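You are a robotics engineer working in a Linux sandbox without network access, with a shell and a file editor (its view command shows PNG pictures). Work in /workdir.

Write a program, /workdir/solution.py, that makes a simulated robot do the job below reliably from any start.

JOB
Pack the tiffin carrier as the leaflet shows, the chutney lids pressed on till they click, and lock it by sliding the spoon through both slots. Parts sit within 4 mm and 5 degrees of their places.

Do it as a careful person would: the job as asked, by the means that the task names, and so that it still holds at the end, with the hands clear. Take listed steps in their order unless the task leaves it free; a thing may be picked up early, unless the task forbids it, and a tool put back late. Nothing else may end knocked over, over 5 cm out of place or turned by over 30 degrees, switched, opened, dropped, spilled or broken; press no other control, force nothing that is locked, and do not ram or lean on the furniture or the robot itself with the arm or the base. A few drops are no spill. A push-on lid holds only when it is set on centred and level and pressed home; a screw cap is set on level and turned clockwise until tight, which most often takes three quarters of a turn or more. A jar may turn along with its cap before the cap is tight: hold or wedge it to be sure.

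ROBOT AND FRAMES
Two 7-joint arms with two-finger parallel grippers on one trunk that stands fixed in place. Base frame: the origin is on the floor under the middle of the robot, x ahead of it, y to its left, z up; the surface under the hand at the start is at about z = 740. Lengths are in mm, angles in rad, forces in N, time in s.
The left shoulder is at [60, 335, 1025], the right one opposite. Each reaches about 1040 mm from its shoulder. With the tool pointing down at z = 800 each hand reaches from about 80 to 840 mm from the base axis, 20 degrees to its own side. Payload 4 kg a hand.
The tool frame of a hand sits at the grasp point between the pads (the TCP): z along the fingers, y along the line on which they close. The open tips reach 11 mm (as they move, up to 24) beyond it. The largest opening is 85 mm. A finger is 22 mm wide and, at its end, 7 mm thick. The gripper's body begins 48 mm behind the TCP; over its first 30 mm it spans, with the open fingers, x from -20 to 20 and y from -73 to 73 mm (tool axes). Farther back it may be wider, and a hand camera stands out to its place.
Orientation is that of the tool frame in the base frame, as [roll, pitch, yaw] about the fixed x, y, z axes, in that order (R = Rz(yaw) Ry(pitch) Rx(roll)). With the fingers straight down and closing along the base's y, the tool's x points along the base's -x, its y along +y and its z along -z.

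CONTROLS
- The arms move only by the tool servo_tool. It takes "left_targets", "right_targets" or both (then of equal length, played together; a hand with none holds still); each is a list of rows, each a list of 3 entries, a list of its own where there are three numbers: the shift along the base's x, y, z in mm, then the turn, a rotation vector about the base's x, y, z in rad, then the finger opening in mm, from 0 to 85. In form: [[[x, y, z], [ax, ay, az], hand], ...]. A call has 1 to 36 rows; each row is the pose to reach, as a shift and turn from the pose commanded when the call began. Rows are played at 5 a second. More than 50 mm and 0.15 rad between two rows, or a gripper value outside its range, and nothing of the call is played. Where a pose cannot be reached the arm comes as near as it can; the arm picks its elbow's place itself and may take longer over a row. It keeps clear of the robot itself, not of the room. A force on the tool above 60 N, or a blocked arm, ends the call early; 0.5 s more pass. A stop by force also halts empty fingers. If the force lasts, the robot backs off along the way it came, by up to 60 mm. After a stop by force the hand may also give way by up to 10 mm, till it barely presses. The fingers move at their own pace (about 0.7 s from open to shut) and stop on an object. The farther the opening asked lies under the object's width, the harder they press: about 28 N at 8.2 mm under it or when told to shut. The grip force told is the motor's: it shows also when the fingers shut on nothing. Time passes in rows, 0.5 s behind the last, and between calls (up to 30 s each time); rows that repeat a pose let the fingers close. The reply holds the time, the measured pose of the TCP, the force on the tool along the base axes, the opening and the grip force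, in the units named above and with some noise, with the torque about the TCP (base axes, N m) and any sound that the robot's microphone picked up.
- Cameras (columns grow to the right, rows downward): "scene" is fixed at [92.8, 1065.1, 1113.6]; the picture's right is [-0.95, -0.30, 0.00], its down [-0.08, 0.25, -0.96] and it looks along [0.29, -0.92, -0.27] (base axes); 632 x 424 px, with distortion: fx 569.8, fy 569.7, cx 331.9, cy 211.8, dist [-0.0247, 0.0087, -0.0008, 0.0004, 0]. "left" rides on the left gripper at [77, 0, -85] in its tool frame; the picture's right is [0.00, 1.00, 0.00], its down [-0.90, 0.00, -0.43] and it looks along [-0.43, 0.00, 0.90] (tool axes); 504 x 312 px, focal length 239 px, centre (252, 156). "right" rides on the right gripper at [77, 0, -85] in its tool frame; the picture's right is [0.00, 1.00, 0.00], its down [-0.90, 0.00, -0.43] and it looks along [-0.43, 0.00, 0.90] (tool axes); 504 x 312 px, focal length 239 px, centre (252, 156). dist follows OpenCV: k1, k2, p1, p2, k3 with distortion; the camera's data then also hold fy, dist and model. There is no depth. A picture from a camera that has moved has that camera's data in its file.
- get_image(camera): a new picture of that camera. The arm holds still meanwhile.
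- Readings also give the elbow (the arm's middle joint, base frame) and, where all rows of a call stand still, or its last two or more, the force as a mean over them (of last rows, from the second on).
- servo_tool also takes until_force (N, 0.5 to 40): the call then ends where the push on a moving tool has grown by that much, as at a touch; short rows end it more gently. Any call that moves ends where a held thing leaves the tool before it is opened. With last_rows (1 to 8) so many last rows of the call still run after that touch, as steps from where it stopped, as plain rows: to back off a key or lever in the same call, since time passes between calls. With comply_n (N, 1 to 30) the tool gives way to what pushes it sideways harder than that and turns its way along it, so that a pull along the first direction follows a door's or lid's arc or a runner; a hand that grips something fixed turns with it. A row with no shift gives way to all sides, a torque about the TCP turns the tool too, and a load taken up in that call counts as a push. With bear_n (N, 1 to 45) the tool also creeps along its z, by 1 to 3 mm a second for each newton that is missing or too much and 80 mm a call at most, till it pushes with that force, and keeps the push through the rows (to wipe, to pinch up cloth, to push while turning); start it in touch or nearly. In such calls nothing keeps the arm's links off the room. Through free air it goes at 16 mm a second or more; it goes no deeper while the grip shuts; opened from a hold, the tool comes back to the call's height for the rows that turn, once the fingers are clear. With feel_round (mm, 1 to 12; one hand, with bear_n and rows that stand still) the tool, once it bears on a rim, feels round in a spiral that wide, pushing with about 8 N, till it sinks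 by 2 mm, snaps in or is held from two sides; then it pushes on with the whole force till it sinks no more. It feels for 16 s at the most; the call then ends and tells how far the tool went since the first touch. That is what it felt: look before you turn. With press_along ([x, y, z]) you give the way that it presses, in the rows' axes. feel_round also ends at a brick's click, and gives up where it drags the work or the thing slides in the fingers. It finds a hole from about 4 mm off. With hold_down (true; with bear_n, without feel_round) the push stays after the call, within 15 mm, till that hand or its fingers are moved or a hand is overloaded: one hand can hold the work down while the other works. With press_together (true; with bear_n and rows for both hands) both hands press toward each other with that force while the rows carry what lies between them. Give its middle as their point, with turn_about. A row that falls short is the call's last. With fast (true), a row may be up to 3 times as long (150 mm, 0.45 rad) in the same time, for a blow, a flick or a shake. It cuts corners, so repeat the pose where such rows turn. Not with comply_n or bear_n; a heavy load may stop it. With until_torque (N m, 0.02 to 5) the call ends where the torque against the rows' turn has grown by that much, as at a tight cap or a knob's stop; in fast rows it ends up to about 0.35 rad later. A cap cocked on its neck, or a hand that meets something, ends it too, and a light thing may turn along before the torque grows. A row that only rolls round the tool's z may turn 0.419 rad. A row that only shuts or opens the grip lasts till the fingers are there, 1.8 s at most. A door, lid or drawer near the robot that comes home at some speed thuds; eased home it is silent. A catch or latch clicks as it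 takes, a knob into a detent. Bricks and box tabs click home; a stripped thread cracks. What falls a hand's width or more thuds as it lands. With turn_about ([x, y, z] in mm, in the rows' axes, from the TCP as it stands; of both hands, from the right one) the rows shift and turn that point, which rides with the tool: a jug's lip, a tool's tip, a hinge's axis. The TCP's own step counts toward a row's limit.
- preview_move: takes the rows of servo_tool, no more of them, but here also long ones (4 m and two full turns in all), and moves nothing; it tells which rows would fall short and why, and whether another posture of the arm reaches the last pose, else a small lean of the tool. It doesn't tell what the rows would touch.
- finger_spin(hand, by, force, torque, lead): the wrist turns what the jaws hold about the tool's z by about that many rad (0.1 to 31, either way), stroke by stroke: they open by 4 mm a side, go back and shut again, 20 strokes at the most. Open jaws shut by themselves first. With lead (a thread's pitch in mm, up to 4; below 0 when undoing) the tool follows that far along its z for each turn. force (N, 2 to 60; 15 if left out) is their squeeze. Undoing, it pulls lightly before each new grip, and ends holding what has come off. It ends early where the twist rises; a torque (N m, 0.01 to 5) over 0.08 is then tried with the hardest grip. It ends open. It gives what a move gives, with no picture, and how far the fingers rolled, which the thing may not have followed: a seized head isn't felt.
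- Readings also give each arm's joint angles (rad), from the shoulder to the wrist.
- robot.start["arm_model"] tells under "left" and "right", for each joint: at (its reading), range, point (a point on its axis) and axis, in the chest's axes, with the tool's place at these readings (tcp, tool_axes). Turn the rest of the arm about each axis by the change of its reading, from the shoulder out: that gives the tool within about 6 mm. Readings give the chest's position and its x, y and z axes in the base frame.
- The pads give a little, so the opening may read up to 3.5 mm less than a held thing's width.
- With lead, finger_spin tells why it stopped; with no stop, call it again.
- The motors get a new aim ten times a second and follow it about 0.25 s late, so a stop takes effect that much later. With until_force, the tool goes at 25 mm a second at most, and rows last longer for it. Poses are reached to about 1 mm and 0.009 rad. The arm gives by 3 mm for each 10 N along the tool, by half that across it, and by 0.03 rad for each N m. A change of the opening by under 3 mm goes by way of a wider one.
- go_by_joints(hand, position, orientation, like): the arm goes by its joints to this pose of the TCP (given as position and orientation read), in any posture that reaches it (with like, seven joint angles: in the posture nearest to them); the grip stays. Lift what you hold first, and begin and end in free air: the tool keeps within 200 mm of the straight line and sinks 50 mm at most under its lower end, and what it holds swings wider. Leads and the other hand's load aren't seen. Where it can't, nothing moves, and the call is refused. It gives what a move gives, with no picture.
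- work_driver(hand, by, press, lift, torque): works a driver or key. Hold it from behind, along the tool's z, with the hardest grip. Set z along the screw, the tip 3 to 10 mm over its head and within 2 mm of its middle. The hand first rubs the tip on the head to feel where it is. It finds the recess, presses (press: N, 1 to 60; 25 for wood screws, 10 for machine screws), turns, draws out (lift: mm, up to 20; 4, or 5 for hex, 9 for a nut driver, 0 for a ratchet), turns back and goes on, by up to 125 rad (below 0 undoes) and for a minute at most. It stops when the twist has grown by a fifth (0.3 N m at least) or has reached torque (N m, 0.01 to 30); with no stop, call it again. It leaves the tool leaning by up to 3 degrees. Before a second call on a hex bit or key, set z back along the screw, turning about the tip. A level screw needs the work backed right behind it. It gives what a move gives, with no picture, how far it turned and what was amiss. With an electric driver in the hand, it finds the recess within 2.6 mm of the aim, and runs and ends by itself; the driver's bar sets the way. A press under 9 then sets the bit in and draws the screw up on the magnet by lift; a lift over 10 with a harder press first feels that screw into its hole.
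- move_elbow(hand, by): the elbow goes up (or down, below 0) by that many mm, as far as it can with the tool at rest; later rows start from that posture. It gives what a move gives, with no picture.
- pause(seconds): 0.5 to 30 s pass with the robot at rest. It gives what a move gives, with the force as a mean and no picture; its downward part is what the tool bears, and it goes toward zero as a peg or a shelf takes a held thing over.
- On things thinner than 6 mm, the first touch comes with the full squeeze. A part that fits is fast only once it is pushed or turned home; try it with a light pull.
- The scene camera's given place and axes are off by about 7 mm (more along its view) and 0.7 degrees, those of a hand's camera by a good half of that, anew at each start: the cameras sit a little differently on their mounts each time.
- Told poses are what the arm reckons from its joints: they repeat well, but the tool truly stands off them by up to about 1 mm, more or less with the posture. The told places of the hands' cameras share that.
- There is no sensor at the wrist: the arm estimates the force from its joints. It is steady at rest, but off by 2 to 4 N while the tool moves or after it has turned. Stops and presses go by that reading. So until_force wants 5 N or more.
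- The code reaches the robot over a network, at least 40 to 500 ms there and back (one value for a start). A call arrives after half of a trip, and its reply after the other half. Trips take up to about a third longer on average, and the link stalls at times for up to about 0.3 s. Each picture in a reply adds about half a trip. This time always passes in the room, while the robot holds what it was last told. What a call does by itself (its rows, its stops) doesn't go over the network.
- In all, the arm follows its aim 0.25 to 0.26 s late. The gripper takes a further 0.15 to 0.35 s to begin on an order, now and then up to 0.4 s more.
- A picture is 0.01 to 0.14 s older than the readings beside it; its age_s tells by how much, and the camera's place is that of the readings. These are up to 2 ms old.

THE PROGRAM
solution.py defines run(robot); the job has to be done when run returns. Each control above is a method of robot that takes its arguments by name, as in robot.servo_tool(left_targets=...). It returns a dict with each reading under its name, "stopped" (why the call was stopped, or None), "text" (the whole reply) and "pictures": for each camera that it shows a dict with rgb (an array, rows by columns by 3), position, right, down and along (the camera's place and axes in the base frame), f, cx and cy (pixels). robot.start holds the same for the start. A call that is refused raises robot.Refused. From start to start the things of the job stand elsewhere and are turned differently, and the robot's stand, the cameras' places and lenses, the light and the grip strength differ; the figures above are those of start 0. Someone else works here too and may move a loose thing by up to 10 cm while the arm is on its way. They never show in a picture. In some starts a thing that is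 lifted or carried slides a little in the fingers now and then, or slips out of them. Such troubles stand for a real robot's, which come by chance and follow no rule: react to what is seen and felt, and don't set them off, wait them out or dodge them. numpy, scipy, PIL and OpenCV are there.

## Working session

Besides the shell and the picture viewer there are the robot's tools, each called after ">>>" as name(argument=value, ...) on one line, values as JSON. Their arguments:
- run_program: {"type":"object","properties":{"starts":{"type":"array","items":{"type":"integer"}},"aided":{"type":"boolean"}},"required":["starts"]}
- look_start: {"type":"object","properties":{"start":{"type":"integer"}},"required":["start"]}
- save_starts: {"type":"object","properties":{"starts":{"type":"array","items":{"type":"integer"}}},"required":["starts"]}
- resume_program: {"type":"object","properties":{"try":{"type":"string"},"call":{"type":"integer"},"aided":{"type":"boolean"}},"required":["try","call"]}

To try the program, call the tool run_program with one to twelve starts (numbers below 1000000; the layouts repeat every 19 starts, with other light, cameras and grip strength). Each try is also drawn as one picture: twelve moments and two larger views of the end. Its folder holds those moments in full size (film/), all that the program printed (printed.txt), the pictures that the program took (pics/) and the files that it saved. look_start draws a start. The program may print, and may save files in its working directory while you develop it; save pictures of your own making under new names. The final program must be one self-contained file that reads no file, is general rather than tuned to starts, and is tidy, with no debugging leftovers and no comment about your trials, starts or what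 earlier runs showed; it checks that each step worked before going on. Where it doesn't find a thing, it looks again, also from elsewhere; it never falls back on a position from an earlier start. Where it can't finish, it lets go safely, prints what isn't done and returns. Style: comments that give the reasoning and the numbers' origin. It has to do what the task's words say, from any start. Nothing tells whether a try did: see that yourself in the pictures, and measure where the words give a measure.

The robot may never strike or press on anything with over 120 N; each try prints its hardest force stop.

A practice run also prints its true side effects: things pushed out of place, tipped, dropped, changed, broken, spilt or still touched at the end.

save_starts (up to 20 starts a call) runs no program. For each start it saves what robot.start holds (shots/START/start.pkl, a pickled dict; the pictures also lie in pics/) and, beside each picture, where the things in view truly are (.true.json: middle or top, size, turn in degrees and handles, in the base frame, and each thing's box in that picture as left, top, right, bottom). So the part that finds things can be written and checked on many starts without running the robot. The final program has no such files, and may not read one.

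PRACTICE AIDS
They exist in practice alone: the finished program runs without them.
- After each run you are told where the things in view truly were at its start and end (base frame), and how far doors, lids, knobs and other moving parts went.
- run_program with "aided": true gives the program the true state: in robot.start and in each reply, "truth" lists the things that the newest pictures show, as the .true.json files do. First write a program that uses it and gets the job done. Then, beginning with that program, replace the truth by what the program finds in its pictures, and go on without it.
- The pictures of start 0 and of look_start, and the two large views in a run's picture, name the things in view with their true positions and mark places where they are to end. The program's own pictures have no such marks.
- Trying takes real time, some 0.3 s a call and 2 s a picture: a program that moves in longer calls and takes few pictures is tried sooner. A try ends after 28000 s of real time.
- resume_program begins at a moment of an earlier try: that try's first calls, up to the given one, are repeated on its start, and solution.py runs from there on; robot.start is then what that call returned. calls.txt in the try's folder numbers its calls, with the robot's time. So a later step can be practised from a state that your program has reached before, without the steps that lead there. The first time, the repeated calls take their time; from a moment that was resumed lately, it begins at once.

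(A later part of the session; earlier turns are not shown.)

```bash
cd /workdir && ls && wc -l src/*.py dev/*.py && ls runs
```

```text
dev
pics
runs
shots
solution.py
src
start0
tmp
    91 src/a_head.py
    50 src/b_shapes.py
   198 src/c_view.py
   151 src/d_arm.py
   104 src/e_calibrate.py
   108 src/f_steel.py
    42 src/g_colour.py
   124 src/h_parts.py
   161 src/i_bench.py
    97 src/j_plan.py
   166 src/k_hands.py
   102 src/l_job.py
    45 dev/ba0.py
    28 dev/ba1.py
    48 dev/ba2.py
    46 dev/base.py
    16 dev/e1.py
    30 dev/e2.py
    44 dev/e3.py
    23 dev/e4.py
    13 dev/e5.py
    31 dev/e6.py
    40 dev/geo.py
    77 dev/hooks.py
    61 dev/lib.py
    17 dev/m1.py
     8 dev/m2.py
     8 dev/m3.py
     9 dev/m4.py
     6 dev/m5.py
    15 dev/montage.py
    10 dev/pv.py
    22 dev/t10.py
     5 dev/t11.py
    16 dev/t12.py
    26 dev/t13.py
     5 dev/t3.py
    13 dev/t4.py
    17 dev/t5.py
     9 dev/t6.py
    25 dev/t7.py
    17 dev/t8.py
    11 dev/t9.py
    11 dev/t_cal.py
    12 dev/t_pad.py
    27 dev/t_pad2.py
  2185 total
002_start0
003_start0
004_start0
005_start0
006_start20
006_start21
006_start23
006_start25
007_start0
007_start21
007_start24
007_start25
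007_start27
007_start29
007_start31
007_start35
008_start0
008_start24
008_start27
008_start29
```

```bash
cd /workdir && cat src/a_head.py src/b_shapes.py src/c_view.py
```

```text
"""Pack the tiffin carrier as its leaflet shows and lock it with the spoon.

Lengths are in mm, angles in rad, forces in N.
"""
import copy
import functools
import itertools
from collections import namedtuple

import cv2
import numpy as np
from scipy.ndimage import maximum_filter1d
from scipy.optimize import least_squares
from scipy.spatial.transform import Rotation, Slerp

X, Y, Z = np.eye(3)
DEG = np.pi / 180
TABLE = 740.0


class Trouble(Exception):
    """A step did not go as planned; the caller looks again and retries."""


# ---------------------------------------------------------------- poses

def turn(vector):
    return Rotation.from_rotvec(vector).as_matrix()


def turn_vector(matrix):
    return Rotation.from_matrix(matrix).as_rotvec()


def unit(v):
    return v / (np.linalg.norm(v, axis=-1, keepdims=True) + 1e-12)


def heading(v):
    return np.arctan2(v[1], v[0])


def level(angle):
    """The level unit vector with this heading."""
    return np.array([np.cos(angle), np.sin(angle), 0.0])


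def wrap(angle, period=2 * np.pi):
    return (angle + period / 2) % period - period / 2


def apart(a, b):
    """Distance as seen from above."""
    return np.linalg.norm((np.asarray(a) - b)[..., :2], axis=-1)


class Pose:
    """A rigid transform. `a @ b` composes poses, `a @ points` maps points."""

    def __init__(self, p=(0, 0, 0), R=np.eye(3)):
        self.p, self.R = np.array(p, float), np.array(R, float)

    @staticmethod
    def flat(p, yaw=0.0):
        return Pose(p, turn(Z * yaw))

    def __matmul__(self, other):
        if isinstance(other, Pose):
            return Pose(self @ other.p, self.R @ other.R)
        return np.asarray(other, float) @ self.R.T + self.p

    def __add__(self, shift):
        return Pose(self.p + shift, self.R)

    def nudged(self, step):
        """Shifted by step[:3] and turned by step[3:], both in its own axes."""
        return self @ Pose(step[:3], turn(step[3:]))

    @property
    def inv(self):
        return Pose(-self.p @ self.R, self.R.T)

    @property
    def yaw(self):
        return heading(self.R[:, 0])

    @property
    def tilt(self):
        return np.arccos(min(1.0, abs(self.R[2, 2])))


# ---------------------------------------------------------------- the hand's shape

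def tip_reach(opening):
    """How far the tips stand beyond the TCP. They swing on 57 mm links: 11 mm open, 24 shut."""
    return np.sqrt(57.0 ** 2 - (opening / 2 - 6.0) ** 2) - 32.7


@functools.lru_cache(64)
def finger_boxes(opening):
    """Both fingers as (low, high) corners in tool axes, measured with the other hand's camera."""
    half, tip = opening / 2, tip_reach(opening)
    boxes = [((-11, half, tip - 38), (11, half + 7.5, tip)),                # pad
             ((-8, half, tip - 38), (8, half + 13.5, tip - 6.5)),           # its backing
             ((-14, half, tip - 44), (14, half + 18, tip - 38))]            # its joint
    for share in (0.25, 0.5, 0.75, 1.0):                                    # the slanting links
        out = half + 30 + share * max(37 - half, 0)
        bottom = tip - 43 + (share - 0.25) * (-25 - tip)
        thick = 14 if share == 0.25 else 19.5
        boxes.append(((-thick, min(half, 25), -92), (thick, out, bottom)))
    boxes = np.array(boxes, float)
    return np.concatenate([boxes, np.sort(boxes * [1, -1, 1], axis=1)])


BODY_BOXES = np.array([((-21, -42, -100), (21, 42, -47)),       # palm
                       ((-30, -40, -100), (30, 40, -78)),
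                       ((-57, -14, -122), (-30, 14, -82)),      # plug
                       ((63, -15, -116), (100, 15, -82)),       # camera
                       ((30, -15, -128), (70, 15, -104)),       # its bracket
                       ((0, -47, -175), (78, 47, -137)),        # the wrist's sensor housing
                       ((-55, -55, -370), (55, 55, -245))], float)  # wrist joint
WRIST_RADIUS = 39.0  # from 100 mm behind the TCP


def hand_points(opening):
    """Corners and midpoints of all the hand's boxes."""
    boxes = np.concatenate([finger_boxes(opening), BODY_BOXES])
    shares = np.array(list(itertools.product((0, 0.5, 1), repeat=3)))
    return (boxes[:, :1] + shares * (boxes[:, 1:] - boxes[:, :1])).reshape(-1, 3)


def clearance(pose, opening, points, enough=12.0):
    """The least distance between the hand and any of the points."""
    local = pose.inv @ points
    local = local[(abs(local - [20, 0, -170]) < np.add([80, 73, 195], enough)).all(1)]
    boxes = np.concatenate([finger_boxes(opening), BODY_BOXES])[:, :, None]
    gaps = np.linalg.norm(np.maximum(np.maximum(boxes[:, 0] - local, local - boxes[:, 1]), 0), axis=2)
    wrist = np.maximum(apart(local, 0) - WRIST_RADIUS, local[:, 2] + 100)
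    return min(gaps.min(initial=enough), wrist.min(initial=enough))


# ---------------------------------------------------------------- pictures

# The hand camera's nominal mount (right, down, along in tool axes).
CAMERA_TILT = 25.5 * DEG
MOUNT = Pose([77, 0, -85], turn(-CAMERA_TILT * Y) @ turn(90 * DEG * Z))


class View:
    """One hand camera picture, with the hand's pose and opening."""

    def __init__(self, picture, opening, mount):
        self.rgb = np.asarray(picture["rgb"], np.float32)
        self.f = picture["f"]
        # The stated centre counts from the pixel's corner, arrays from its middle.
        self.centre = np.array([picture["cx"], picture["cy"]]) - 0.5
        axes = np.transpose([picture["right"], picture["down"], picture["along"]])
        self.tool = Pose(picture["position"], turn(turn_vector(axes))) @ MOUNT.inv
        self.opening = opening
        self.edge_maps, self.tints = {}, {}
        self.remount(mount)

    def remount(self, mount):
        self.camera = self.tool @ mount
        self.clear = np.ones(self.rgb.shape[:2], np.uint8)
        for low, high in finger_boxes(self.opening):
            self.hide(self.tool @ list(itertools.product(*zip(low, high))))

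    def hide(self, points):
        """Leave out the pixels that a convex thing covers."""
        hull = cv2.convexHull(np.clip(self.project(points), -9999, 9999).round().astype(np.int32))
        cv2.fillConvexPoly(self.clear, hull, 0)
        cv2.polylines(self.clear, [hull], True, 0, 3)

    def past(self, points):
        """This view without the pixels that a held thing covers."""
        twin = copy.copy(self)
        twin.clear, twin.edge_maps, twin.tints = self.clear.copy(), {}, {}
        twin.hide(points)
        return twin

    def project(self, points):
        local = self.camera.inv @ points
        return local[..., :2] / np.maximum(local[..., 2:], 1.0) * self.f + self.centre

    def rays(self, pixels):
        slopes = (np.asarray(pixels, float) - self.centre) / self.f
        return np.concatenate([slopes, np.ones_like(slopes[..., :1])], -1) @ self.camera.R.T

    def on_plane(self, pixels, point, normal=Z):
        rays = self.rays(pixels)
        return self.camera.p + rays * ((point - self.camera.p) @ normal / (rays @ normal))[..., None]

    def sees(self, points):
        return sample(self.clear, self.project(points), cv2.INTER_NEAREST) > 0

    def chroma(self):
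        """Log ratios red/green and green/blue, less those of the greyish background."""
        ratios = -np.diff(np.log(cv2.GaussianBlur(self.rgb, (0, 0), 0.6) + 8), axis=2)
        cast = np.median(ratios[(abs(ratios).max(2) < 0.25) & (self.clear > 0)], axis=0)
        return ratios - np.clip(cast, -0.08, 0.08)

    def tinted(self, tint):
        """This view with, as its first channel, how much of a tint each pixel has (0 to 120)."""
        if tint not in self.tints:
            share = self.chroma @ [1, 1j] / complex(*tint)
            amount = np.clip(share.real, 0, 1) * np.clip((38 - abs(np.angle(share, deg=True))) / 12, 0, 1)
            amount *= self.rgb.max(2) > 30
            near = cv2.blur(cv2.dilate(amount, np.ones((7, 7))), (3, 3))
            twin = self.tints[tint] = copy.copy(self)
            twin.rgb = np.dstack([120 * amount, 0.25 * self.rgb * near[..., None]]).astype(np.float32)
            twin.edge_maps = {}
        return self.tints[tint]

    def edge_map(self, blur):
        """Edge direction as (cos, sin) of its doubled angle, so that dark-to-light and
        light-to-dark count alike: polished steel shows either. Strong edges saturate."""
        if blur not in self.edge_maps:
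            smooth = cv2.GaussianBlur(self.rgb, (0, 0), 0.7)
            gx, gy = (cv2.Sobel(smooth, -1, *order, scale=1 / 8) for order in ((1, 0), (0, 1)))
            power = (gx * gx + gy * gy).mean(2) + 5.0 ** 2
            field = np.dstack([(gx * gx - gy * gy).mean(2), (2 * gx * gy).mean(2)]) / power[..., None]
            self.edge_maps[blur] = cv2.GaussianBlur(field * self.clear[..., None], (0, 0), blur)
        return self.edge_maps[blur]

    def outline(self, edges):
        """Pixels of an edge model's points, and the normals to the edges there."""
        ends = self.project(edges)
        along = unit(ends[..., 1, :] - ends[..., 0, :])
        return ends[..., 0, :], along[..., ::-1] * [-1, 1]

    def find_edges(self, pixels, normals, reach):
        """How far along each normal the clearest edge within reach lies, and its weight."""
        steps = np.arange(-reach - 1, reach + 1.01, 0.25)
        line = pixels[:, None] + normals[:, None] * steps[:, None]
        side = normals[:, None, ::-1] * [-1, 1]
        profile = sum(sample(self.rgb, line + side * k, cv2.INTER_CUBIC) for k in (-1, 0, 1)) / 3
        contrast = np.linalg.norm(profile[:, 4:] - profile[:, :-4], axis=2)
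        steps = steps[2:-2]
        before, here, after = contrast[:, :-2], contrast[:, 1:-1], contrast[:, 2:]
        peaks = here * (here >= before) * (here > after)
        best = (np.sqrt(peaks) * np.exp(-0.5 * (steps[1:-1] / reach) ** 2)).argmax(1)
        before, here, after, peak = (a[np.arange(len(best)), best] for a in (before, here, after, peaks))
        gap = steps[1:-1][best] + 0.125 * np.clip((after - before) / (2 * here - before - after + 1e-6), -1, 1)
        visible = sample(self.clear, line[:, [0, -1]], cv2.INTER_NEAREST).all(1)
        return gap, visible * peak ** 2 / (peak ** 2 + 12.0 ** 2), visible


def sample(image, pixels, interpolation=cv2.INTER_LINEAR):
    """The image's values at any array of pixel places; 0 outside of it."""
    flat = np.clip(pixels, -999, 9999).astype(np.float32).reshape(-1, 2)
    grid = np.pad(flat, ((0, -len(flat) % 256 + 256), (0, 0))).reshape(-1, 256, 2)
    values = cv2.remap(image, grid, None, interpolation)
    return values.reshape(-1, *image.shape[2:])[:len(flat)].reshape(np.shape(pixels)[:-1] + image.shape[2:])


# An edge model is an array (n, 2, 3): points on a thing's edges, each with a
# second point 1 mm farther along that edge.

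def line(a, b, spacing=2.0):
    a, b = np.array(a, float), np.array(b, float)
    count = max(2, round(np.linalg.norm(b - a) / spacing))
    points = a + (b - a) * ((np.arange(count) + 0.5) / count)[:, None]
    return np.stack([points, points + unit(b - a)], 1)


def ring(radius, z, spacing=3.0):
    angles = np.linspace(0, 2 * np.pi, max(6, round(2 * np.pi * radius / spacing)), endpoint=False)
    out = np.stack([np.cos(angles), np.sin(angles), 0 * angles], 1)
    return np.stack([out * radius, out * radius + np.cross(Z, out)], 1) + Z * z


def silhouette(points):
    """The edge model of a convex thing, given points all over its surface."""
    def model(eye):
        axes = np.linalg.svd((points.mean(0) - eye)[None])[2]
        local = (points - eye) @ axes.T
        flat = (local[:, 1:] / local[:, :1] * np.linalg.norm(eye)).astype(np.float32)
        loop = cv2.convexHull(flat, returnPoints=False).ravel()
        loop = np.r_[loop, loop[0]]
        way = np.r_[0, np.linalg.norm(np.diff(flat[loop], axis=0), axis=1).cumsum()]
        at = np.linspace(0, way[-1], 64, endpoint=False)[:, None] + [0, 1]
        return np.dstack([np.interp(at % way[-1], way, column) for column in points[loop].T])
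    return model


def mirrored(edges, *axes):
    edges = np.concatenate(edges)
    for axis in axes:
        edges = np.concatenate([edges, edges * (1 - 2 * axis)])
    return edges


def search_edges(views, model, guess, span, step, yaws=(0.0,), blur=1.5):
    """The pose, on a level grid round the guess, at which a model best covers the edges seen."""
    ticks = np.arange(-span, span + 0.01, step)
    shifts = np.array([[x, y, 0] for x in ticks for y in ticks])
    best = (-np.inf, guess)
    for yaw in yaws:
        pose = guess @ Pose.flat((0, 0, 0), yaw)
        score = 0
        for view in views:
            edges = pose @ model(pose.inv @ view.camera.p)
            nx, ny = view.outline(edges)[1].T
            seen = sample(view.edge_map(blur), view.project(edges[:, 0] + shifts[:, None]))
            score = score + (seen[..., 0] * (nx * nx - ny * ny) + seen[..., 1] * 2 * nx * ny).mean(1)
        if score.max() > best[0]:
            best = (score.max(), pose + shifts[score.argmax()])
    return best[1], best[0] / len(views)


def fit_edges(views, model, guess, slack, reaches=(5, 3, 2, 1.5)):
    """Refine a pose until the model lies on the edges seen.

    `model(eye)` gives the edges that show from a camera place in the thing's own axes.
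    `slack` tells how far the guess may be off along and about those axes.
    Returns the pose and the share of the visible model that lies on an edge.
    """
    slack, state = np.array(slack, float), np.zeros(6)
    for reach in reaches:
        pose = guess.nudged(state * slack)
        found = []
        for view in views:
            edges = model(pose.inv @ view.camera.p)
            pixels, normals = view.outline(pose @ edges)
            moved = [view.project(guess.nudged((state + 0.01 * e) * slack) @ edges[:, 0]) for e in np.eye(6)]
            slopes = ((np.array(moved) - pixels) * normals).sum(2).T / 0.01
            found.append((slopes, *view.find_edges(pixels, normals, reach)))
        slopes, gaps, weights, visible = (np.concatenate(column) for column in zip(*found))
        change = np.zeros(6)
        for scale in np.geomspace(reach, reach / 3, 5):  # Cauchy weights drop stray edges
            trust = weights / (1 + ((gaps - slopes @ change) / scale) ** 2)
            change = np.linalg.solve((slopes.T * trust) @ slopes + np.eye(6), (slopes.T * trust) @ gaps - state)
        state += change
    on_edge = (abs(gaps - slopes @ change) < 1.0) & (weights > 0.25)
    return guess.nudged(state * slack), on_edge.sum() / max(visible.sum(), 0.3 * len(gaps))
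```

```bash
cd /workdir && cat src/d_arm.py src/e_calibrate.py
```

```text
# ---------------------------------------------------------------- arms

FAST = 220.0  # mm/s through free air
FINGERS_DOWN = np.diag([-1.0, 1.0, -1.0])
UPPER_ARM, FOREARM, WRIST_TO_TCP = 421.0, 314.0, 309.5  # from the arm model


def hand_pose(p, yaw, pitch=0.0, roll=0.0):
    """Fingers down, the camera looking along `yaw`. Pitch swings the tips that way,
    roll swings them along the line on which they close."""
    return Pose(p, turn(Z * yaw) @ turn(-Y * pitch) @ turn(X * roll) @ FINGERS_DOWN)


def lean_and_yaw(pose):
    """Split a tool orientation into a yaw and a lean (a level turn vector) after it."""
    fingers = pose.R[:, 2]
    lean = unit(np.cross(-Z, fingers)) * np.arccos(np.clip(-fingers[2], -1, 1))
    return lean, heading(-(turn(-lean) @ pose.R)[:, 0])


def pace(path, speed, turn_speed=0.65):
    """A path as rows 0.2 s apart, easing in and out. A row may span 50 mm and 0.15 rad."""
    places, turns = np.array([pose.p for pose in path]), Rotation.from_matrix([pose.R for pose in path])
    steps = np.maximum(np.linalg.norm(np.diff(places, axis=0), axis=1) / speed,
                       (turns[1:] * turns[:-1].inv()).magnitude() / turn_speed)
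    times = np.r_[0, (steps + 1e-6).cumsum()]
    shares = []
    while sum(shares) < times[-1] * 5:  # each call of 36 rows begins and ends at rest
        count = int(np.clip(np.ceil(times[-1] * 5 - sum(shares)) + 2, 3, 36))
        shares += [min(1, (min(row, count - 1 - row) + 0.5) / 2) for row in range(count)]
    at = np.minimum(np.cumsum(shares) / sum(shares), 1) * times[-1]
    return [Pose([np.interp(t, times, column) for column in places.T], R)
            for t, R in zip(at, Slerp(times, turns)(at).as_matrix())]


class Arm:
    def __init__(self, robot, side):
        self.robot, self.side = robot, side
        self.sign = 1 if side == "left" else -1
        self.shoulder = np.array([60.0, 335.0 * self.sign, 1025.0])
        self.mount = MOUNT
        self.home = hand_pose([380, 520 * self.sign, 1130], np.pi + 0.5 * self.sign)
        self.grip = 85.0
        self.bias = np.zeros(6)
        self.load = self.held = None  # the part in the fingers, and its pose in tool axes
        self.read(robot.start)

    def read(self, reply):
        self.reply = reply
        orientation = Rotation.from_euler("xyz", reply[self.side + "_orientation"]).as_matrix()
        self.pose = Pose(reply[self.side + "_position"] + self.bias[:3], turn(self.bias[3:]) @ orientation)
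        self.opening = reply[self.side + "_grip_width"]
        self.force = np.array(reply[self.side + "_wrist_force"])
        self.joints = np.array(reply[self.side + "_joint angles"])

    def wrist(self, pose):
        return pose.p - WRIST_TO_TCP * pose.R[:, 2] - self.shoulder

    def posture(self, pose):
        """Joint angles for a pose, with the elbow straight above the shoulder-wrist line."""
        wrist = self.wrist(pose)
        span, bearing = np.linalg.norm(wrist), heading(wrist)
        elbow = np.arccos(np.clip((span ** 2 - UPPER_ARM ** 2 - FOREARM ** 2) / (2 * UPPER_ARM * FOREARM), -1, 1))
        shoulder = np.arccos(wrist[2] / span) - np.arctan2(FOREARM * np.sin(elbow), UPPER_ARM + FOREARM * np.cos(elbow))
        forearm = turn(Z * bearing) @ turn(Y * (shoulder + elbow))
        local = forearm.T @ pose.R
        twist, bend = heading(local[:, 2]), np.arccos(np.clip(local[2, 2], -1, 1))
        if abs(twist) > np.pi / 2:
            twist, bend = wrap(twist + np.pi), -bend
        roll = heading((turn(-Y * bend) @ turn(-Z * twist) @ local)[:, 0])
        return np.array([-self.sign * bearing, shoulder, 0, elbow, -self.sign * twist, bend,
                         self.sign * wrap(roll + np.pi)])

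    def reaches(self, pose, margin=1.0):
        """Whether the joints stay well inside their ranges (2.53, 2.04 and 3.05 rad)."""
        q = self.posture(pose)
        return (0.3 * margin < q[3] < 2.53 - 0.07 * margin and abs(q[5]) < 2.04 - 0.12 * margin
                and abs(q[6] + q[4] * np.cos(q[5])) < 3.05 - 0.3 * margin)

    def winding(self, pose):
        """The yaw, counted so that it never passes the wrist's dead angle, where the camera
        looks away from the shoulder."""
        bearing = heading(self.wrist(pose))
        return bearing + (lean_and_yaw(pose)[1] - bearing) % (2 * np.pi)

    def between(self, start, goal, level_load=False):
        """Closely spaced poses on a straight way. With a level load the lean turns with the hand."""
        first, last = lean_and_yaw(start)[0], lean_and_yaw(goal)[0]
        yaw, swing = self.winding(start), self.winding(goal) - self.winding(start)
        count = 2 + int(max(np.linalg.norm(goal.p - start.p) / 15, (np.linalg.norm(last - first) + abs(swing)) / 0.1))
        poses = []
        for s in np.linspace(0, 1, count):
            lean = (turn(Z * level_load * swing * s) @ first * (1 - s)
                    + turn(Z * level_load * swing * (s - 1)) @ last * s)
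            poses.append(Pose(start.p + s * (goal.p - start.p), turn(lean) @ turn(Z * (yaw + s * swing)) @ FINGERS_DOWN))
        return poses

    def servo(self, poses, **options):
        """Play poses as rows. Returns why the call was stopped, or None."""
        rows = [[(pose.p - self.pose.p).tolist(), turn_vector(pose.R @ self.pose.R.T).tolist(), float(self.grip)]
                for pose in poses]
        self.read(self.robot.servo_tool(**{self.side + "_targets": rows}, **options))
        return self.reply["stopped"]

    def follow(self, path, speed):
        """Go through free air; anything that keeps the hand from its goal is Trouble."""
        poses = pace(path, speed)
        for first in range(0, len(poses), 36):
            part = poses[first:first + 36]
            stopped = self.servo(part)
            miss = part[-1].inv @ self.pose
            if stopped or np.linalg.norm(miss.p) > 5 or np.linalg.norm(turn_vector(miss.R)) > 0.04:
                raise Trouble(f"the {self.side} hand did not get there: {stopped or 'it fell short'}")

    def move(self, goal, speed=100.0):
        self.follow(self.between(self.pose, goal), speed)

    def feel_to(self, goal, force=7.0, speed=24.0):
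        """Go gently till the hand gets there or meets something. Returns the way that is left."""
        poses = pace([self.pose, goal], speed)
        for first in range(0, len(poses), 36):
            if self.servo(poses[first:first + 36], until_force=force):
                break
        return np.linalg.norm(goal.p - self.pose.p)

        self.grip = np.clip(opening, 0, 85)
        self.servo([self.pose])

    def unwind(self, pose):
        """Go by the joints to the plain elbow-up posture that `posture` assumes."""
        self.read(self.robot.go_by_joints(
            hand=self.side, position=pose.p.tolist(), like=self.posture(pose).tolist(),
            orientation=Rotation.from_matrix(pose.R).as_euler("xyz").tolist()))

    def settle(self):
        self.read(self.robot.pause(seconds=0.5))

    def look(self):
        """A picture at rest: the hand still drifts by about 1 mm as a move ends.

        The camera's told place is steadier than the TCP reading and differs from it by
        about 1 mm, so the readings are brought to agree with it.
        """
        self.settle()
        view = View(self.robot.get_image(camera=self.side)["pictures"][self.side], self.opening, self.mount)
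        self.bias += 0.3 * np.r_[view.tool.p - self.pose.p, turn_vector(view.tool.R @ self.pose.R.T)]
        self.read(self.reply)
        return view


# ---------------------------------------------------------------- camera calibration

def leaflet_pose(foot_x, yaw, lean=30 * DEG):
    """The leaning sheet: x is its normal, y runs along its foot, z up its face."""
    return Pose([foot_x, 150, TABLE], turn(Z * yaw) @ turn(Y * lean))


def sheet_points(sheet, cells, pitch):
    """Base frame places of the cells of a flattened picture of the sheet."""
    return sheet @ (cells[..., :1] * pitch * Y - 450 * Y + cells[..., 1:] * pitch * Z)


def flatten(view, sheet, pitch):
    """The sheet's plane as seen square on, evened in brightness, and which part of it shows."""
    cells = np.dstack(np.meshgrid(np.arange(900 // pitch), np.arange(300 // pitch)))
    points = sheet_points(sheet, cells, pitch)
    grey = cv2.GaussianBlur(sample(view.rgb.mean(2), view.project(points)), (0, 0), 1)
    mean = cv2.GaussianBlur(grey, (0, 0), 12 / pitch)
    shown = cv2.erode(view.sees(points).astype(np.uint8), np.ones((9, 9)), borderValue=0)
    return np.clip((grey - mean) / (mean + 10), -0.5, 0.5), shown


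def find_leaflet(views):
    """The plane on which the print looks the same from all views."""
    def agreement(sheet):
        flats = [flatten(view, sheet, 4) for view in views]
        return sum((a * b)[m & n > 0].sum() / np.sqrt((a * a)[m & n > 0].sum() * (b * b)[m & n > 0].sum() + 100)
                   for (a, m), (b, n) in itertools.combinations(flats, 2))

    foot = max(range(450, 850, 12), key=lambda x: agreement(leaflet_pose(x, 0)))
    return max((leaflet_pose(foot + dx, yaw * DEG) for dx in (-12, -6, 0, 6, 12) for yaw in range(-6, 7, 3)),
               key=agreement)


def match_print(views, sheet, far):
    """Corners of the print seen in two views: (view, pixels, view, pixels) for each pair."""
    pitch, window, matches = 1.5, (17, 17), []
    flats = [flatten(view, sheet, pitch) for view in views]
    flats = [(view, (128 + 250 * flat).astype(np.uint8), shown) for view, (flat, shown) in zip(views, flats)]
    for (one, a, m), (two, b, n) in itertools.combinations(flats, 2):
        corners = cv2.goodFeaturesToTrack(a, 60, 0.05, 12, mask=cv2.erode(m & n, np.ones((11, 11))))
        if corners is None:
            continue
        corners = corners.reshape(-1, 2)
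        moved = cv2.calcOpticalFlowPyrLK(a, b, corners, None, winSize=window, maxLevel=2 if far else 1)[0]
        good = np.array([np.linalg.norm(p - q) < (15 if far else 3) and cv2.matchTemplate(
            cv2.getRectSubPix(a, window, p), cv2.getRectSubPix(b, window, q), cv2.TM_CCOEFF_NORMED)[0, 0] > 0.9
            for p, q in zip(corners, moved)])
        if good.sum() > 3:
            matches.append((one, one.project(sheet_points(sheet, corners[good], pitch)),
                            two, two.project(sheet_points(sheet, moved[good], pitch))))
    return matches


def pad_edges(opening):
    """The pads' clearest edges; their rounded corners stand back by 1.3 mm."""
    half, tip = opening / 2, tip_reach(opening)
    return mirrored([line((9.7, half + 1.5, tip - 1.3), (9.7, half + 5.5, tip - 1.3), 0.5),
                     line((-6, half, tip), (6, half, tip)),
                     line((-10.7, half, tip - 25), (-10.7, half, tip - 6)),
                     line((11, half + 6.7, tip - 13), (11, half + 6.7, tip - 5)),
                     line((11, half + 2, tip - 37.2), (11, half + 6, tip - 37.2), 1)], Y)


def calibrate(views, sheet):
    """The camera's true mount, and the leaflet's plane.

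    The stated mount is off by several mm and half a degree. The print, seen as the hand
    turns, fixes the camera's axes; the pads in its picture fix its place on the hand.
    """
    slack = np.array([4, 4, 6, 0.01, 0.01, 0.01, 20, 0.002, 0.05])
    state = np.zeros(9)
    pads = pad_edges(np.mean([view.opening for view in views]))

    def unpack(state):
        s = state * slack
        return MOUNT.nudged(s[:6]), sheet.nudged([s[6], 0, 0, 0, s[7], s[8]])

    def errors(state):
        mount, plane = unpack(state)
        for view in views:
            view.camera = view.tool @ mount
        misses = np.concatenate([one.on_plane(a, plane.p, plane.R[:, 0]) - two.on_plane(b, plane.p, plane.R[:, 0])
                                 for one, a, two, b in matches]) @ plane.R[:, 1:]
        pad_misses = ((views[0].project(views[0].tool @ pads[:, 0]) - pad_pixels) * normals).sum(1)
        return np.r_[misses.ravel() / 2, pad_misses * pad_weight, state]

    for reach, pad_weight in ((12, 0.2), (6, 0.6), (3, 2), (2, 2)):
        mount, plane = unpack(state)
        for view in views:
            view.remount(mount)
        matches = match_print(views, plane, far=reach > 6)
        if sum(len(match[1]) for match in matches) < 30:
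            raise Trouble("the leaflet's print can't be made out")
        pixels, normals = views[0].outline(views[0].tool @ pads)
        gaps = np.median([view.find_edges(pixels, normals, reach)[0] for view in views], axis=0)
        pad_pixels = pixels + normals * gaps[:, None]
        state = least_squares(errors, state, loss="soft_l1", f_scale=0.3).x
    mount, plane = unpack(state)
    for view in views:
        view.remount(mount)
    return mount, plane
```

```bash
cd /workdir && cat src/f_steel.py src/g_colour.py src/h_parts.py
```

```text
# ---------------------------------------------------------------- the steel parts

# Sizes measured on the parts. Each has its origin under its middle and x through its lugs.
TIN_RADIUS, TIN_WALL, TIN_HEIGHT, TIN_FLOOR, DIVIDER_TOP = 68.0, 1.7, 56.0, 6.5, 23.0
KNOB_RADIUS, KNOB_TOP, COVER_TOP = 17.5, 22.0, 6.0
UPRIGHT_IN, UPRIGHT_OUT, UPRIGHT_HALF, UPRIGHT_TOP = 70.0, 73.0, 13.0, 210.0
SLOT_Z, SLOT_HALF_WIDTH, SLOT_HALF_HEIGHT = 190.0, 7.75, 3.85
SPOON_TIP = -112.5
TRAY = TABLE + 4.0

DIVIDERS = {  # end points, from above
    "red": [(level(k * 60 * DEG) * 3, level(k * 60 * DEG) * 65) for k in range(6)],
    "yellow": [(-65 * Y, 65 * Y)] + [(-57 * X + y * Y, 57 * X + y * Y) for y in (-32.5, 32.5)],
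    "green": [],
}


def lug_edges(z):
    return mirrored([line((69, 15, z), (80, 15, z), 1.5), line((68, 20, z), (80, 20, z), 1.5),
                     line((80, 15, z), (80, 20, z), 1.5)], X, Y)


def fittings_model(colour):
    """The dividers or rings inside a tin, by which the three tins differ."""
    inside = [line(a, b, 5) + DIVIDER_TOP * Z + side * np.cross(Z, unit(b - a))
              for a, b in DIVIDERS[colour] for side in (-0.8, 0.8)]
    inside = np.concatenate(inside or [ring(radius, 14.5, 4) + x * X for x in (-32, 32) for radius in (24.5, 27.5)])

    def model(eye):
        points = inside[:, 0]
        at_rim = points + (eye - points) * ((TIN_HEIGHT - points[:, 2:]) / (eye[2] - points[:, 2:]))
        return inside[apart(at_rim, 0) < TIN_RADIUS - 4]
    return model


def tin_model(colour):
    fittings = fittings_model(colour)
    outside = [ring(TIN_RADIUS, TIN_HEIGHT, 5), ring(TIN_RADIUS - TIN_WALL, TIN_HEIGHT, 5), lug_edges(51)]
    return lambda eye: np.concatenate(outside + [fittings(eye)])


def cover_model(eye):
    return np.concatenate([ring(TIN_RADIUS, COVER_TOP), ring(KNOB_RADIUS, KNOB_TOP), lug_edges(COVER_TOP)])


def upright_edges(eye, bottom):
    """Outline and slot of the face that each upright turns to the camera."""
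    edges = []
    for side in (-1, 1):
        x = side * (UPRIGHT_IN if side * eye[0] < UPRIGHT_IN else UPRIGHT_OUT)
        low, high = SLOT_Z - SLOT_HALF_HEIGHT, SLOT_Z + SLOT_HALF_HEIGHT
        edges += [line((x, UPRIGHT_HALF, bottom), (x, UPRIGHT_HALF, 196), 3),
                  line((x, UPRIGHT_HALF, 197), (x, 4, UPRIGHT_TOP)),
                  line((x, SLOT_HALF_WIDTH, low), (x, SLOT_HALF_WIDTH, high))]
        edges += [line((x, 0, z), (x, y, z)) for y, z in ((4, UPRIGHT_TOP), (7, low), (7, high))]
    return mirrored(edges, Y)


def frame_model(eye):
    base = ring(72.5, 6.0)
    return np.concatenate([base[abs(base[:, 0, 1]) > UPRIGHT_HALF], upright_edges(eye, 12)])


def spoon_model(eye):
    """The spoon's outline; its origin is the middle of its bar's thickness, x points to the bowl."""
    bowl = ring(20, 0) * [23 / 20, 16 / 20, 1] + 89.5 * X
    bar = mirrored([line((-104, 5.5, 0), (66, 5.5, 0), 4), line((SPOON_TIP, 3, 0), (-105, 5.5, 0)),
                    line((SPOON_TIP, 0, 0), (SPOON_TIP, 3, 0), 1)], Y)
    # The outline follows the bar's lower edge on the camera's side, else its upper edge.
    bar[..., 2] = np.where(bar[..., 1] * (eye[1] - bar[..., 1]) > 0, -1.5, 1.5)
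    return np.concatenate([bar, bowl[bowl[:, 0, 0] > 69]])


def tray_rim(half_x, half_y):
    """The top of a tray's rim: 3 mm thick, 12 high, its corners rounded by 15."""
    edges = []
    for inset in (0, 3):
        corner = ring(15 - inset, 12)
        edges += [line((half_x - inset, 0, 12), (half_x - inset, half_y - 15, 12), 3),
                  line((0, half_y - inset, 12), (half_x - 15, half_y - inset, 12), 3),
                  corner[(corner[:, 0, :2] > 0).all(1)] + [half_x - 15, half_y - 15, 0]]
    return mirrored(edges, X, Y)


def white_tray_fittings():
    """The tops of the two egg cradles and the two spoon rests."""
    cradle = mirrored([line((x, 13, 15), (x, 33, 15)) for x in (23, 26)]
                      + [line((0, y, 15), (26, y, 15)) for y in (30, 33)], X, Y)
    rest = mirrored([line((0, 4, 15.5), (14, 4, 15.5)), line((14, 0, 15.5), (14, 4, 15.5))], X, Y)
    return np.concatenate([cradle + [x, -95, 0] for x in (-91.5, -21.5)] + [rest + [113, y, 0] for y in (-45, 83)])


def find_anywhere(views, edges, count):
    """The likeliest places on the table for a level outline."""
    places = np.dstack(np.meshgrid(np.arange(100, 860, 2), np.arange(-620, 860, 2), 0)).astype(float)
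    cells = (edges[:, 0, 1::-1] / 2).round().astype(int)
    half = abs(cells).max()
    score = np.zeros(places.shape[:2], np.float32)
    for view in views:
        nx, ny = view.outline(edges + view.camera.p * [1, 1, 0])[1].T
        template = np.zeros((2 * half + 1, 2 * half + 1, 2), np.float32)
        np.add.at(template, tuple(cells.T + half), np.c_[nx * nx - ny * ny, 2 * nx * ny])
        seen = sample(view.edge_map(1.5), view.project(places + edges[0, 0, 2] * Z))
        score = np.maximum(score, sum(cv2.filter2D(seen[..., k], -1, template[..., k]) for k in (0, 1)))
    peaks = score == cv2.dilate(score, np.ones((41, 41)))
    return places[peaks][np.argsort(-score[peaks])[:count]]


# ---------------------------------------------------------------- the coloured parts

TINTS = {"pakoda": (0.42, 0.5), "egg": (0.31, 0.17), "red": (0.75, -0.05), "green": (-0.54, 0.32)}
POT_RADIUS, POT_HEIGHT, CAP_RADIUS, CAP_HEIGHT = 23.0, 32.0, 26.0, 10.0
PAKODA_OUTLINE = [16.0, 15.8, 14.5, 14.8, 15.7, 14.7, 14.1, 14.1, 14.3, 14.8, 15.8, 15.6,
                  15.9, 15.7, 14.9, 14.5, 14.4, 13.8, 13.9, 14.9, 16.5, 17.2, 16.8, 16.9]


def lathe(*profile):
    """Points on a round thing, given (radius, z) pairs."""
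    return np.concatenate([ring(radius, z)[:, 0] for radius, z in profile])


def pakoda_surface():
    """All pakodas have the same lumpy outline: its radius every 15 degrees. They are 24 high."""
    outline = np.array([level(k * 15 * DEG) * radius for k, radius in enumerate(PAKODA_OUTLINE)])
    return np.concatenate([outline * np.cos(a) + 12 * (1 + np.sin(a)) * Z for a in np.linspace(-1.4, 1.4, 9)])


def egg_surface():
    """Pointed end along x, dipping by 20 degrees as the egg lies when at rest."""
    along, around = np.meshgrid(np.linspace(0, np.pi, 25), np.linspace(0, 2 * np.pi, 24, endpoint=False))
    radius = 21 * np.sin(along) * (1 - 0.08 * np.cos(along))
    points = np.dstack([27.4 * np.cos(along), radius * np.cos(around), radius * np.sin(around)])
    return Pose(20.5 * Z, turn(20 * DEG * Y)) @ points.reshape(-1, 3)


def find_patches(views, tint, z, smallest, largest):
    """Middles of the patches of a tint, seen on a level plane, whose radius lies in this range."""
    places = np.dstack(np.meshgrid(np.arange(120, 860, 2), np.arange(-620, 760, 2), z)).astype(float)
    amount = sum(sample(view.tinted(tint).rgb[..., 0] * view.clear, view.project(places)) for view in views)
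    count = sum(view.sees(places).astype(int) for view in views)
    mask = (amount > 50 * np.maximum(count, 1)).astype(np.uint8)
    outlines, family = cv2.findContours(mask, cv2.RETR_CCOMP, cv2.CHAIN_APPROX_SIMPLE)
    for k, outline in enumerate(outlines):  # a highlight makes a hole
        if family[0, k, 3] >= 0 and cv2.contourArea(outline) < 500:
            cv2.drawContours(mask, outlines, k, 1, -1)
    radius = 2 * cv2.GaussianBlur(cv2.distanceTransform(mask, cv2.DIST_L2, 5), (0, 0), 1)
    peaks = (radius == cv2.dilate(radius, np.ones((19, 19)))) & (radius > smallest) & (radius < largest)
    return places[peaks]


# ---------------------------------------------------------------- the parts and how to hold them

ROUND = np.inf
Grip = namedtuple("Grip", "cost hand width")  # `hand` is the tool's pose in the part's axes


def pinch(point, width, bite, yaw, pitch=0.0, roll=0.0, cost=0.0):
    """A grip on a point with the pads reaching `bite` below it. Leaning pads take it near
    their lowest corner."""
    shortest = bite / (np.cos(pitch) + abs(np.sin(pitch)))
    inset = np.interp(abs(pitch), [0, 25 * DEG], [11, min(11, max(shortest, 3))])
    depth = (bite - inset * abs(np.sin(pitch))) / np.cos(pitch)
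    hand = hand_pose(point, yaw, pitch, roll)
    hand = hand.nudged([np.sign(pitch) * (11 - inset), 0, depth - tip_reach(width), 0, 0, 0])
    return Grip(cost + (pitch / (18 * DEG)) ** 2 + (roll / (9 * DEG)) ** 2, hand, width)


def angles(limit, step):
    return np.arange(-limit, limit + 1, step) * DEG


def tin_grips():
    """By the wall, a quarter turn from the lugs, so that the hand clears the uprights."""
    wall = TIN_RADIUS - TIN_WALL / 2
    return [pinch((0, y, TIN_HEIGHT - 12), TIN_WALL, 16, yaw, pitch, cost=10 * abs(pitch))
            for y in (-wall, wall) for yaw in (0, np.pi) for pitch in angles(20, 10)]


def pakoda_grips():
    """Across its short side, or nearly: only so do the fingers fit inside the tin's wall."""
    return [pinch(12 * Z, 30, 4, side + skew, pitch, roll, (skew / (9 * DEG)) ** 2) for side in (0, np.pi)
            for skew in angles(16, 8) for pitch in angles(42, 7) for roll in angles(10, 5)]


def egg_grips():
    return [pinch(20 * Z, 2 * np.hypot(20.5 * np.cos(yaw), 27 * np.sin(yaw)), 5, yaw, pitch, roll,
                  2 * np.sin(2 * yaw) ** 2 + np.sin(yaw) ** 2)
            for yaw in angles(180, 15)[1:] for pitch in angles(32, 8) for roll in angles(21, 7)]


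def round_grips(radius, z, bite, most_pitch):
    return [pinch(z * Z, 2 * radius, bite, 0, pitch, cost=8 * abs(pitch)) for pitch in angles(most_pitch, 8)]


class Part:
    """One loose thing: its looks, its shape, the ways to hold it and where it was last seen.

    `turns` is the number of yaws in which it looks the same.
    `squeeze` is how far under its width the fingers are told to close (8.2 mm give 28 N).
    """

    def __init__(self, name, surface, turns, grips=(), model=None, tint=None, squeeze=8.5):
        self.name, self.surface, self.turns, self.squeeze = name, surface, turns, squeeze
        self.model, self.tint = model or silhouette(surface), TINTS.get(tint)
        self.grips = sorted(grips, key=lambda grip: grip.cost)
        self.spins = [Pose.flat((0, 0, 0), yaw) for yaw in (angles(180, 15)[1:] if turns == ROUND else [0])]
        self.radius, self.height = apart(surface, 0).max(), surface[:, 2].max()
        self.least_score = 0.4 if tint else 0.15
        self.pose = None

    def shown_in(self, views, pose):
        """Those of the views that would show most of it at this pose, prepared for its tint."""
        views = [view for view in views if view.sees(pose @ self.surface[::7]).mean() > 0.4]
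        return [view.tinted(self.tint) for view in views] if self.tint else views

    def sight(self, views, guess, span, sweep, rise=0.2, tilt=0.001):
        """Search within `span` and `sweep` of a guess, then refine. Returns pose and score."""
        views = self.shown_in(views, guess)
        if not views:
            return guess, 0.0
        step = 2.0
        sweep = min(sweep, np.pi / self.turns)
        yaws = np.linspace(-sweep, sweep, 1 + 2 * int(np.ceil(sweep * self.radius / (1.6 * step))))
        pose = search_edges(views, self.model, guess, span, step, yaws)[0]
        slack = [4, 4, rise, tilt, tilt, 0.001 if self.turns == ROUND else 0.1]
        pose = fit_edges(views, self.model, pose, slack, (3, 2, 1.5, 1.5))[0]
        return pose, search_edges(views, self.model, pose, 0, step, blur=1.0)[1]


def make_frame():
    heights = np.arange(6, UPRIGHT_TOP + 1, 4.0)
    halves = np.interp(heights, [197, UPRIGHT_TOP], [UPRIGHT_HALF, 4])
    uprights = [(x, half * share, z) for z, half in zip(heights, halves)
                for share in (0, 0.5, 1) for x in (UPRIGHT_IN, UPRIGHT_OUT)]
    surface = np.concatenate([np.unique(mirrored([uprights], X, Y), axis=0), lathe((72.5, 8))])
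    return Part("frame", surface, 2, model=frame_model)


def make_tin(colour):
    wall = lathe((TIN_RADIUS - TIN_WALL, TIN_HEIGHT), (TIN_RADIUS - TIN_WALL, 40), (TIN_RADIUS - TIN_WALL, 26),
                 *[(TIN_RADIUS, z) for z in (0, 14, 28, 42, TIN_HEIGHT)])
    return Part(colour + " tin", np.concatenate([wall, lug_edges(51)[::2, 0]]), 2, tin_grips(), tin_model(colour))


def make_cover():
    surface = np.concatenate([lathe((TIN_RADIUS, 0), (TIN_RADIUS, COVER_TOP), (KNOB_RADIUS, KNOB_TOP)),
                              lug_edges(COVER_TOP)[::2, 0]])
    grips = [pinch(15 * Z, 2 * KNOB_RADIUS, 6, yaw, pitch) for yaw in angles(180, 30)[1:] for pitch in angles(16, 8)]
    return Part("tiffin lid", surface, 2, grips, cover_model)


def make_pakoda():
    return Part("pakoda", pakoda_surface(), 1, pakoda_grips(), tint="pakoda", squeeze=6)


def make_egg():
    return Part("egg", egg_surface(), 1, egg_grips(), tint="egg", squeeze=6)


def make_pot(colour):
    surface = lathe((20.5, 0), (22.3, 2.5), (22.7, 12), (22.8, 22), (POT_RADIUS, POT_HEIGHT))
    return Part(colour + " pot", surface, ROUND, round_grips(POT_RADIUS, 23, 8, 24), tint=colour)


def make_cap(colour):
    surface = lathe((CAP_RADIUS, 0), (CAP_RADIUS, 5), (CAP_RADIUS, CAP_HEIGHT))
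    return Part(colour + " pot lid", surface, ROUND, round_grips(CAP_RADIUS, 6, 4.5, 16), tint=colour)


def make_spoon():
    outline = spoon_model(100 * Z)[:, 0] * [1, 1, 0]
    return Part("spoon", np.concatenate([outline + 2 * Z, outline - 2 * Z]), 1, model=spoon_model)
```

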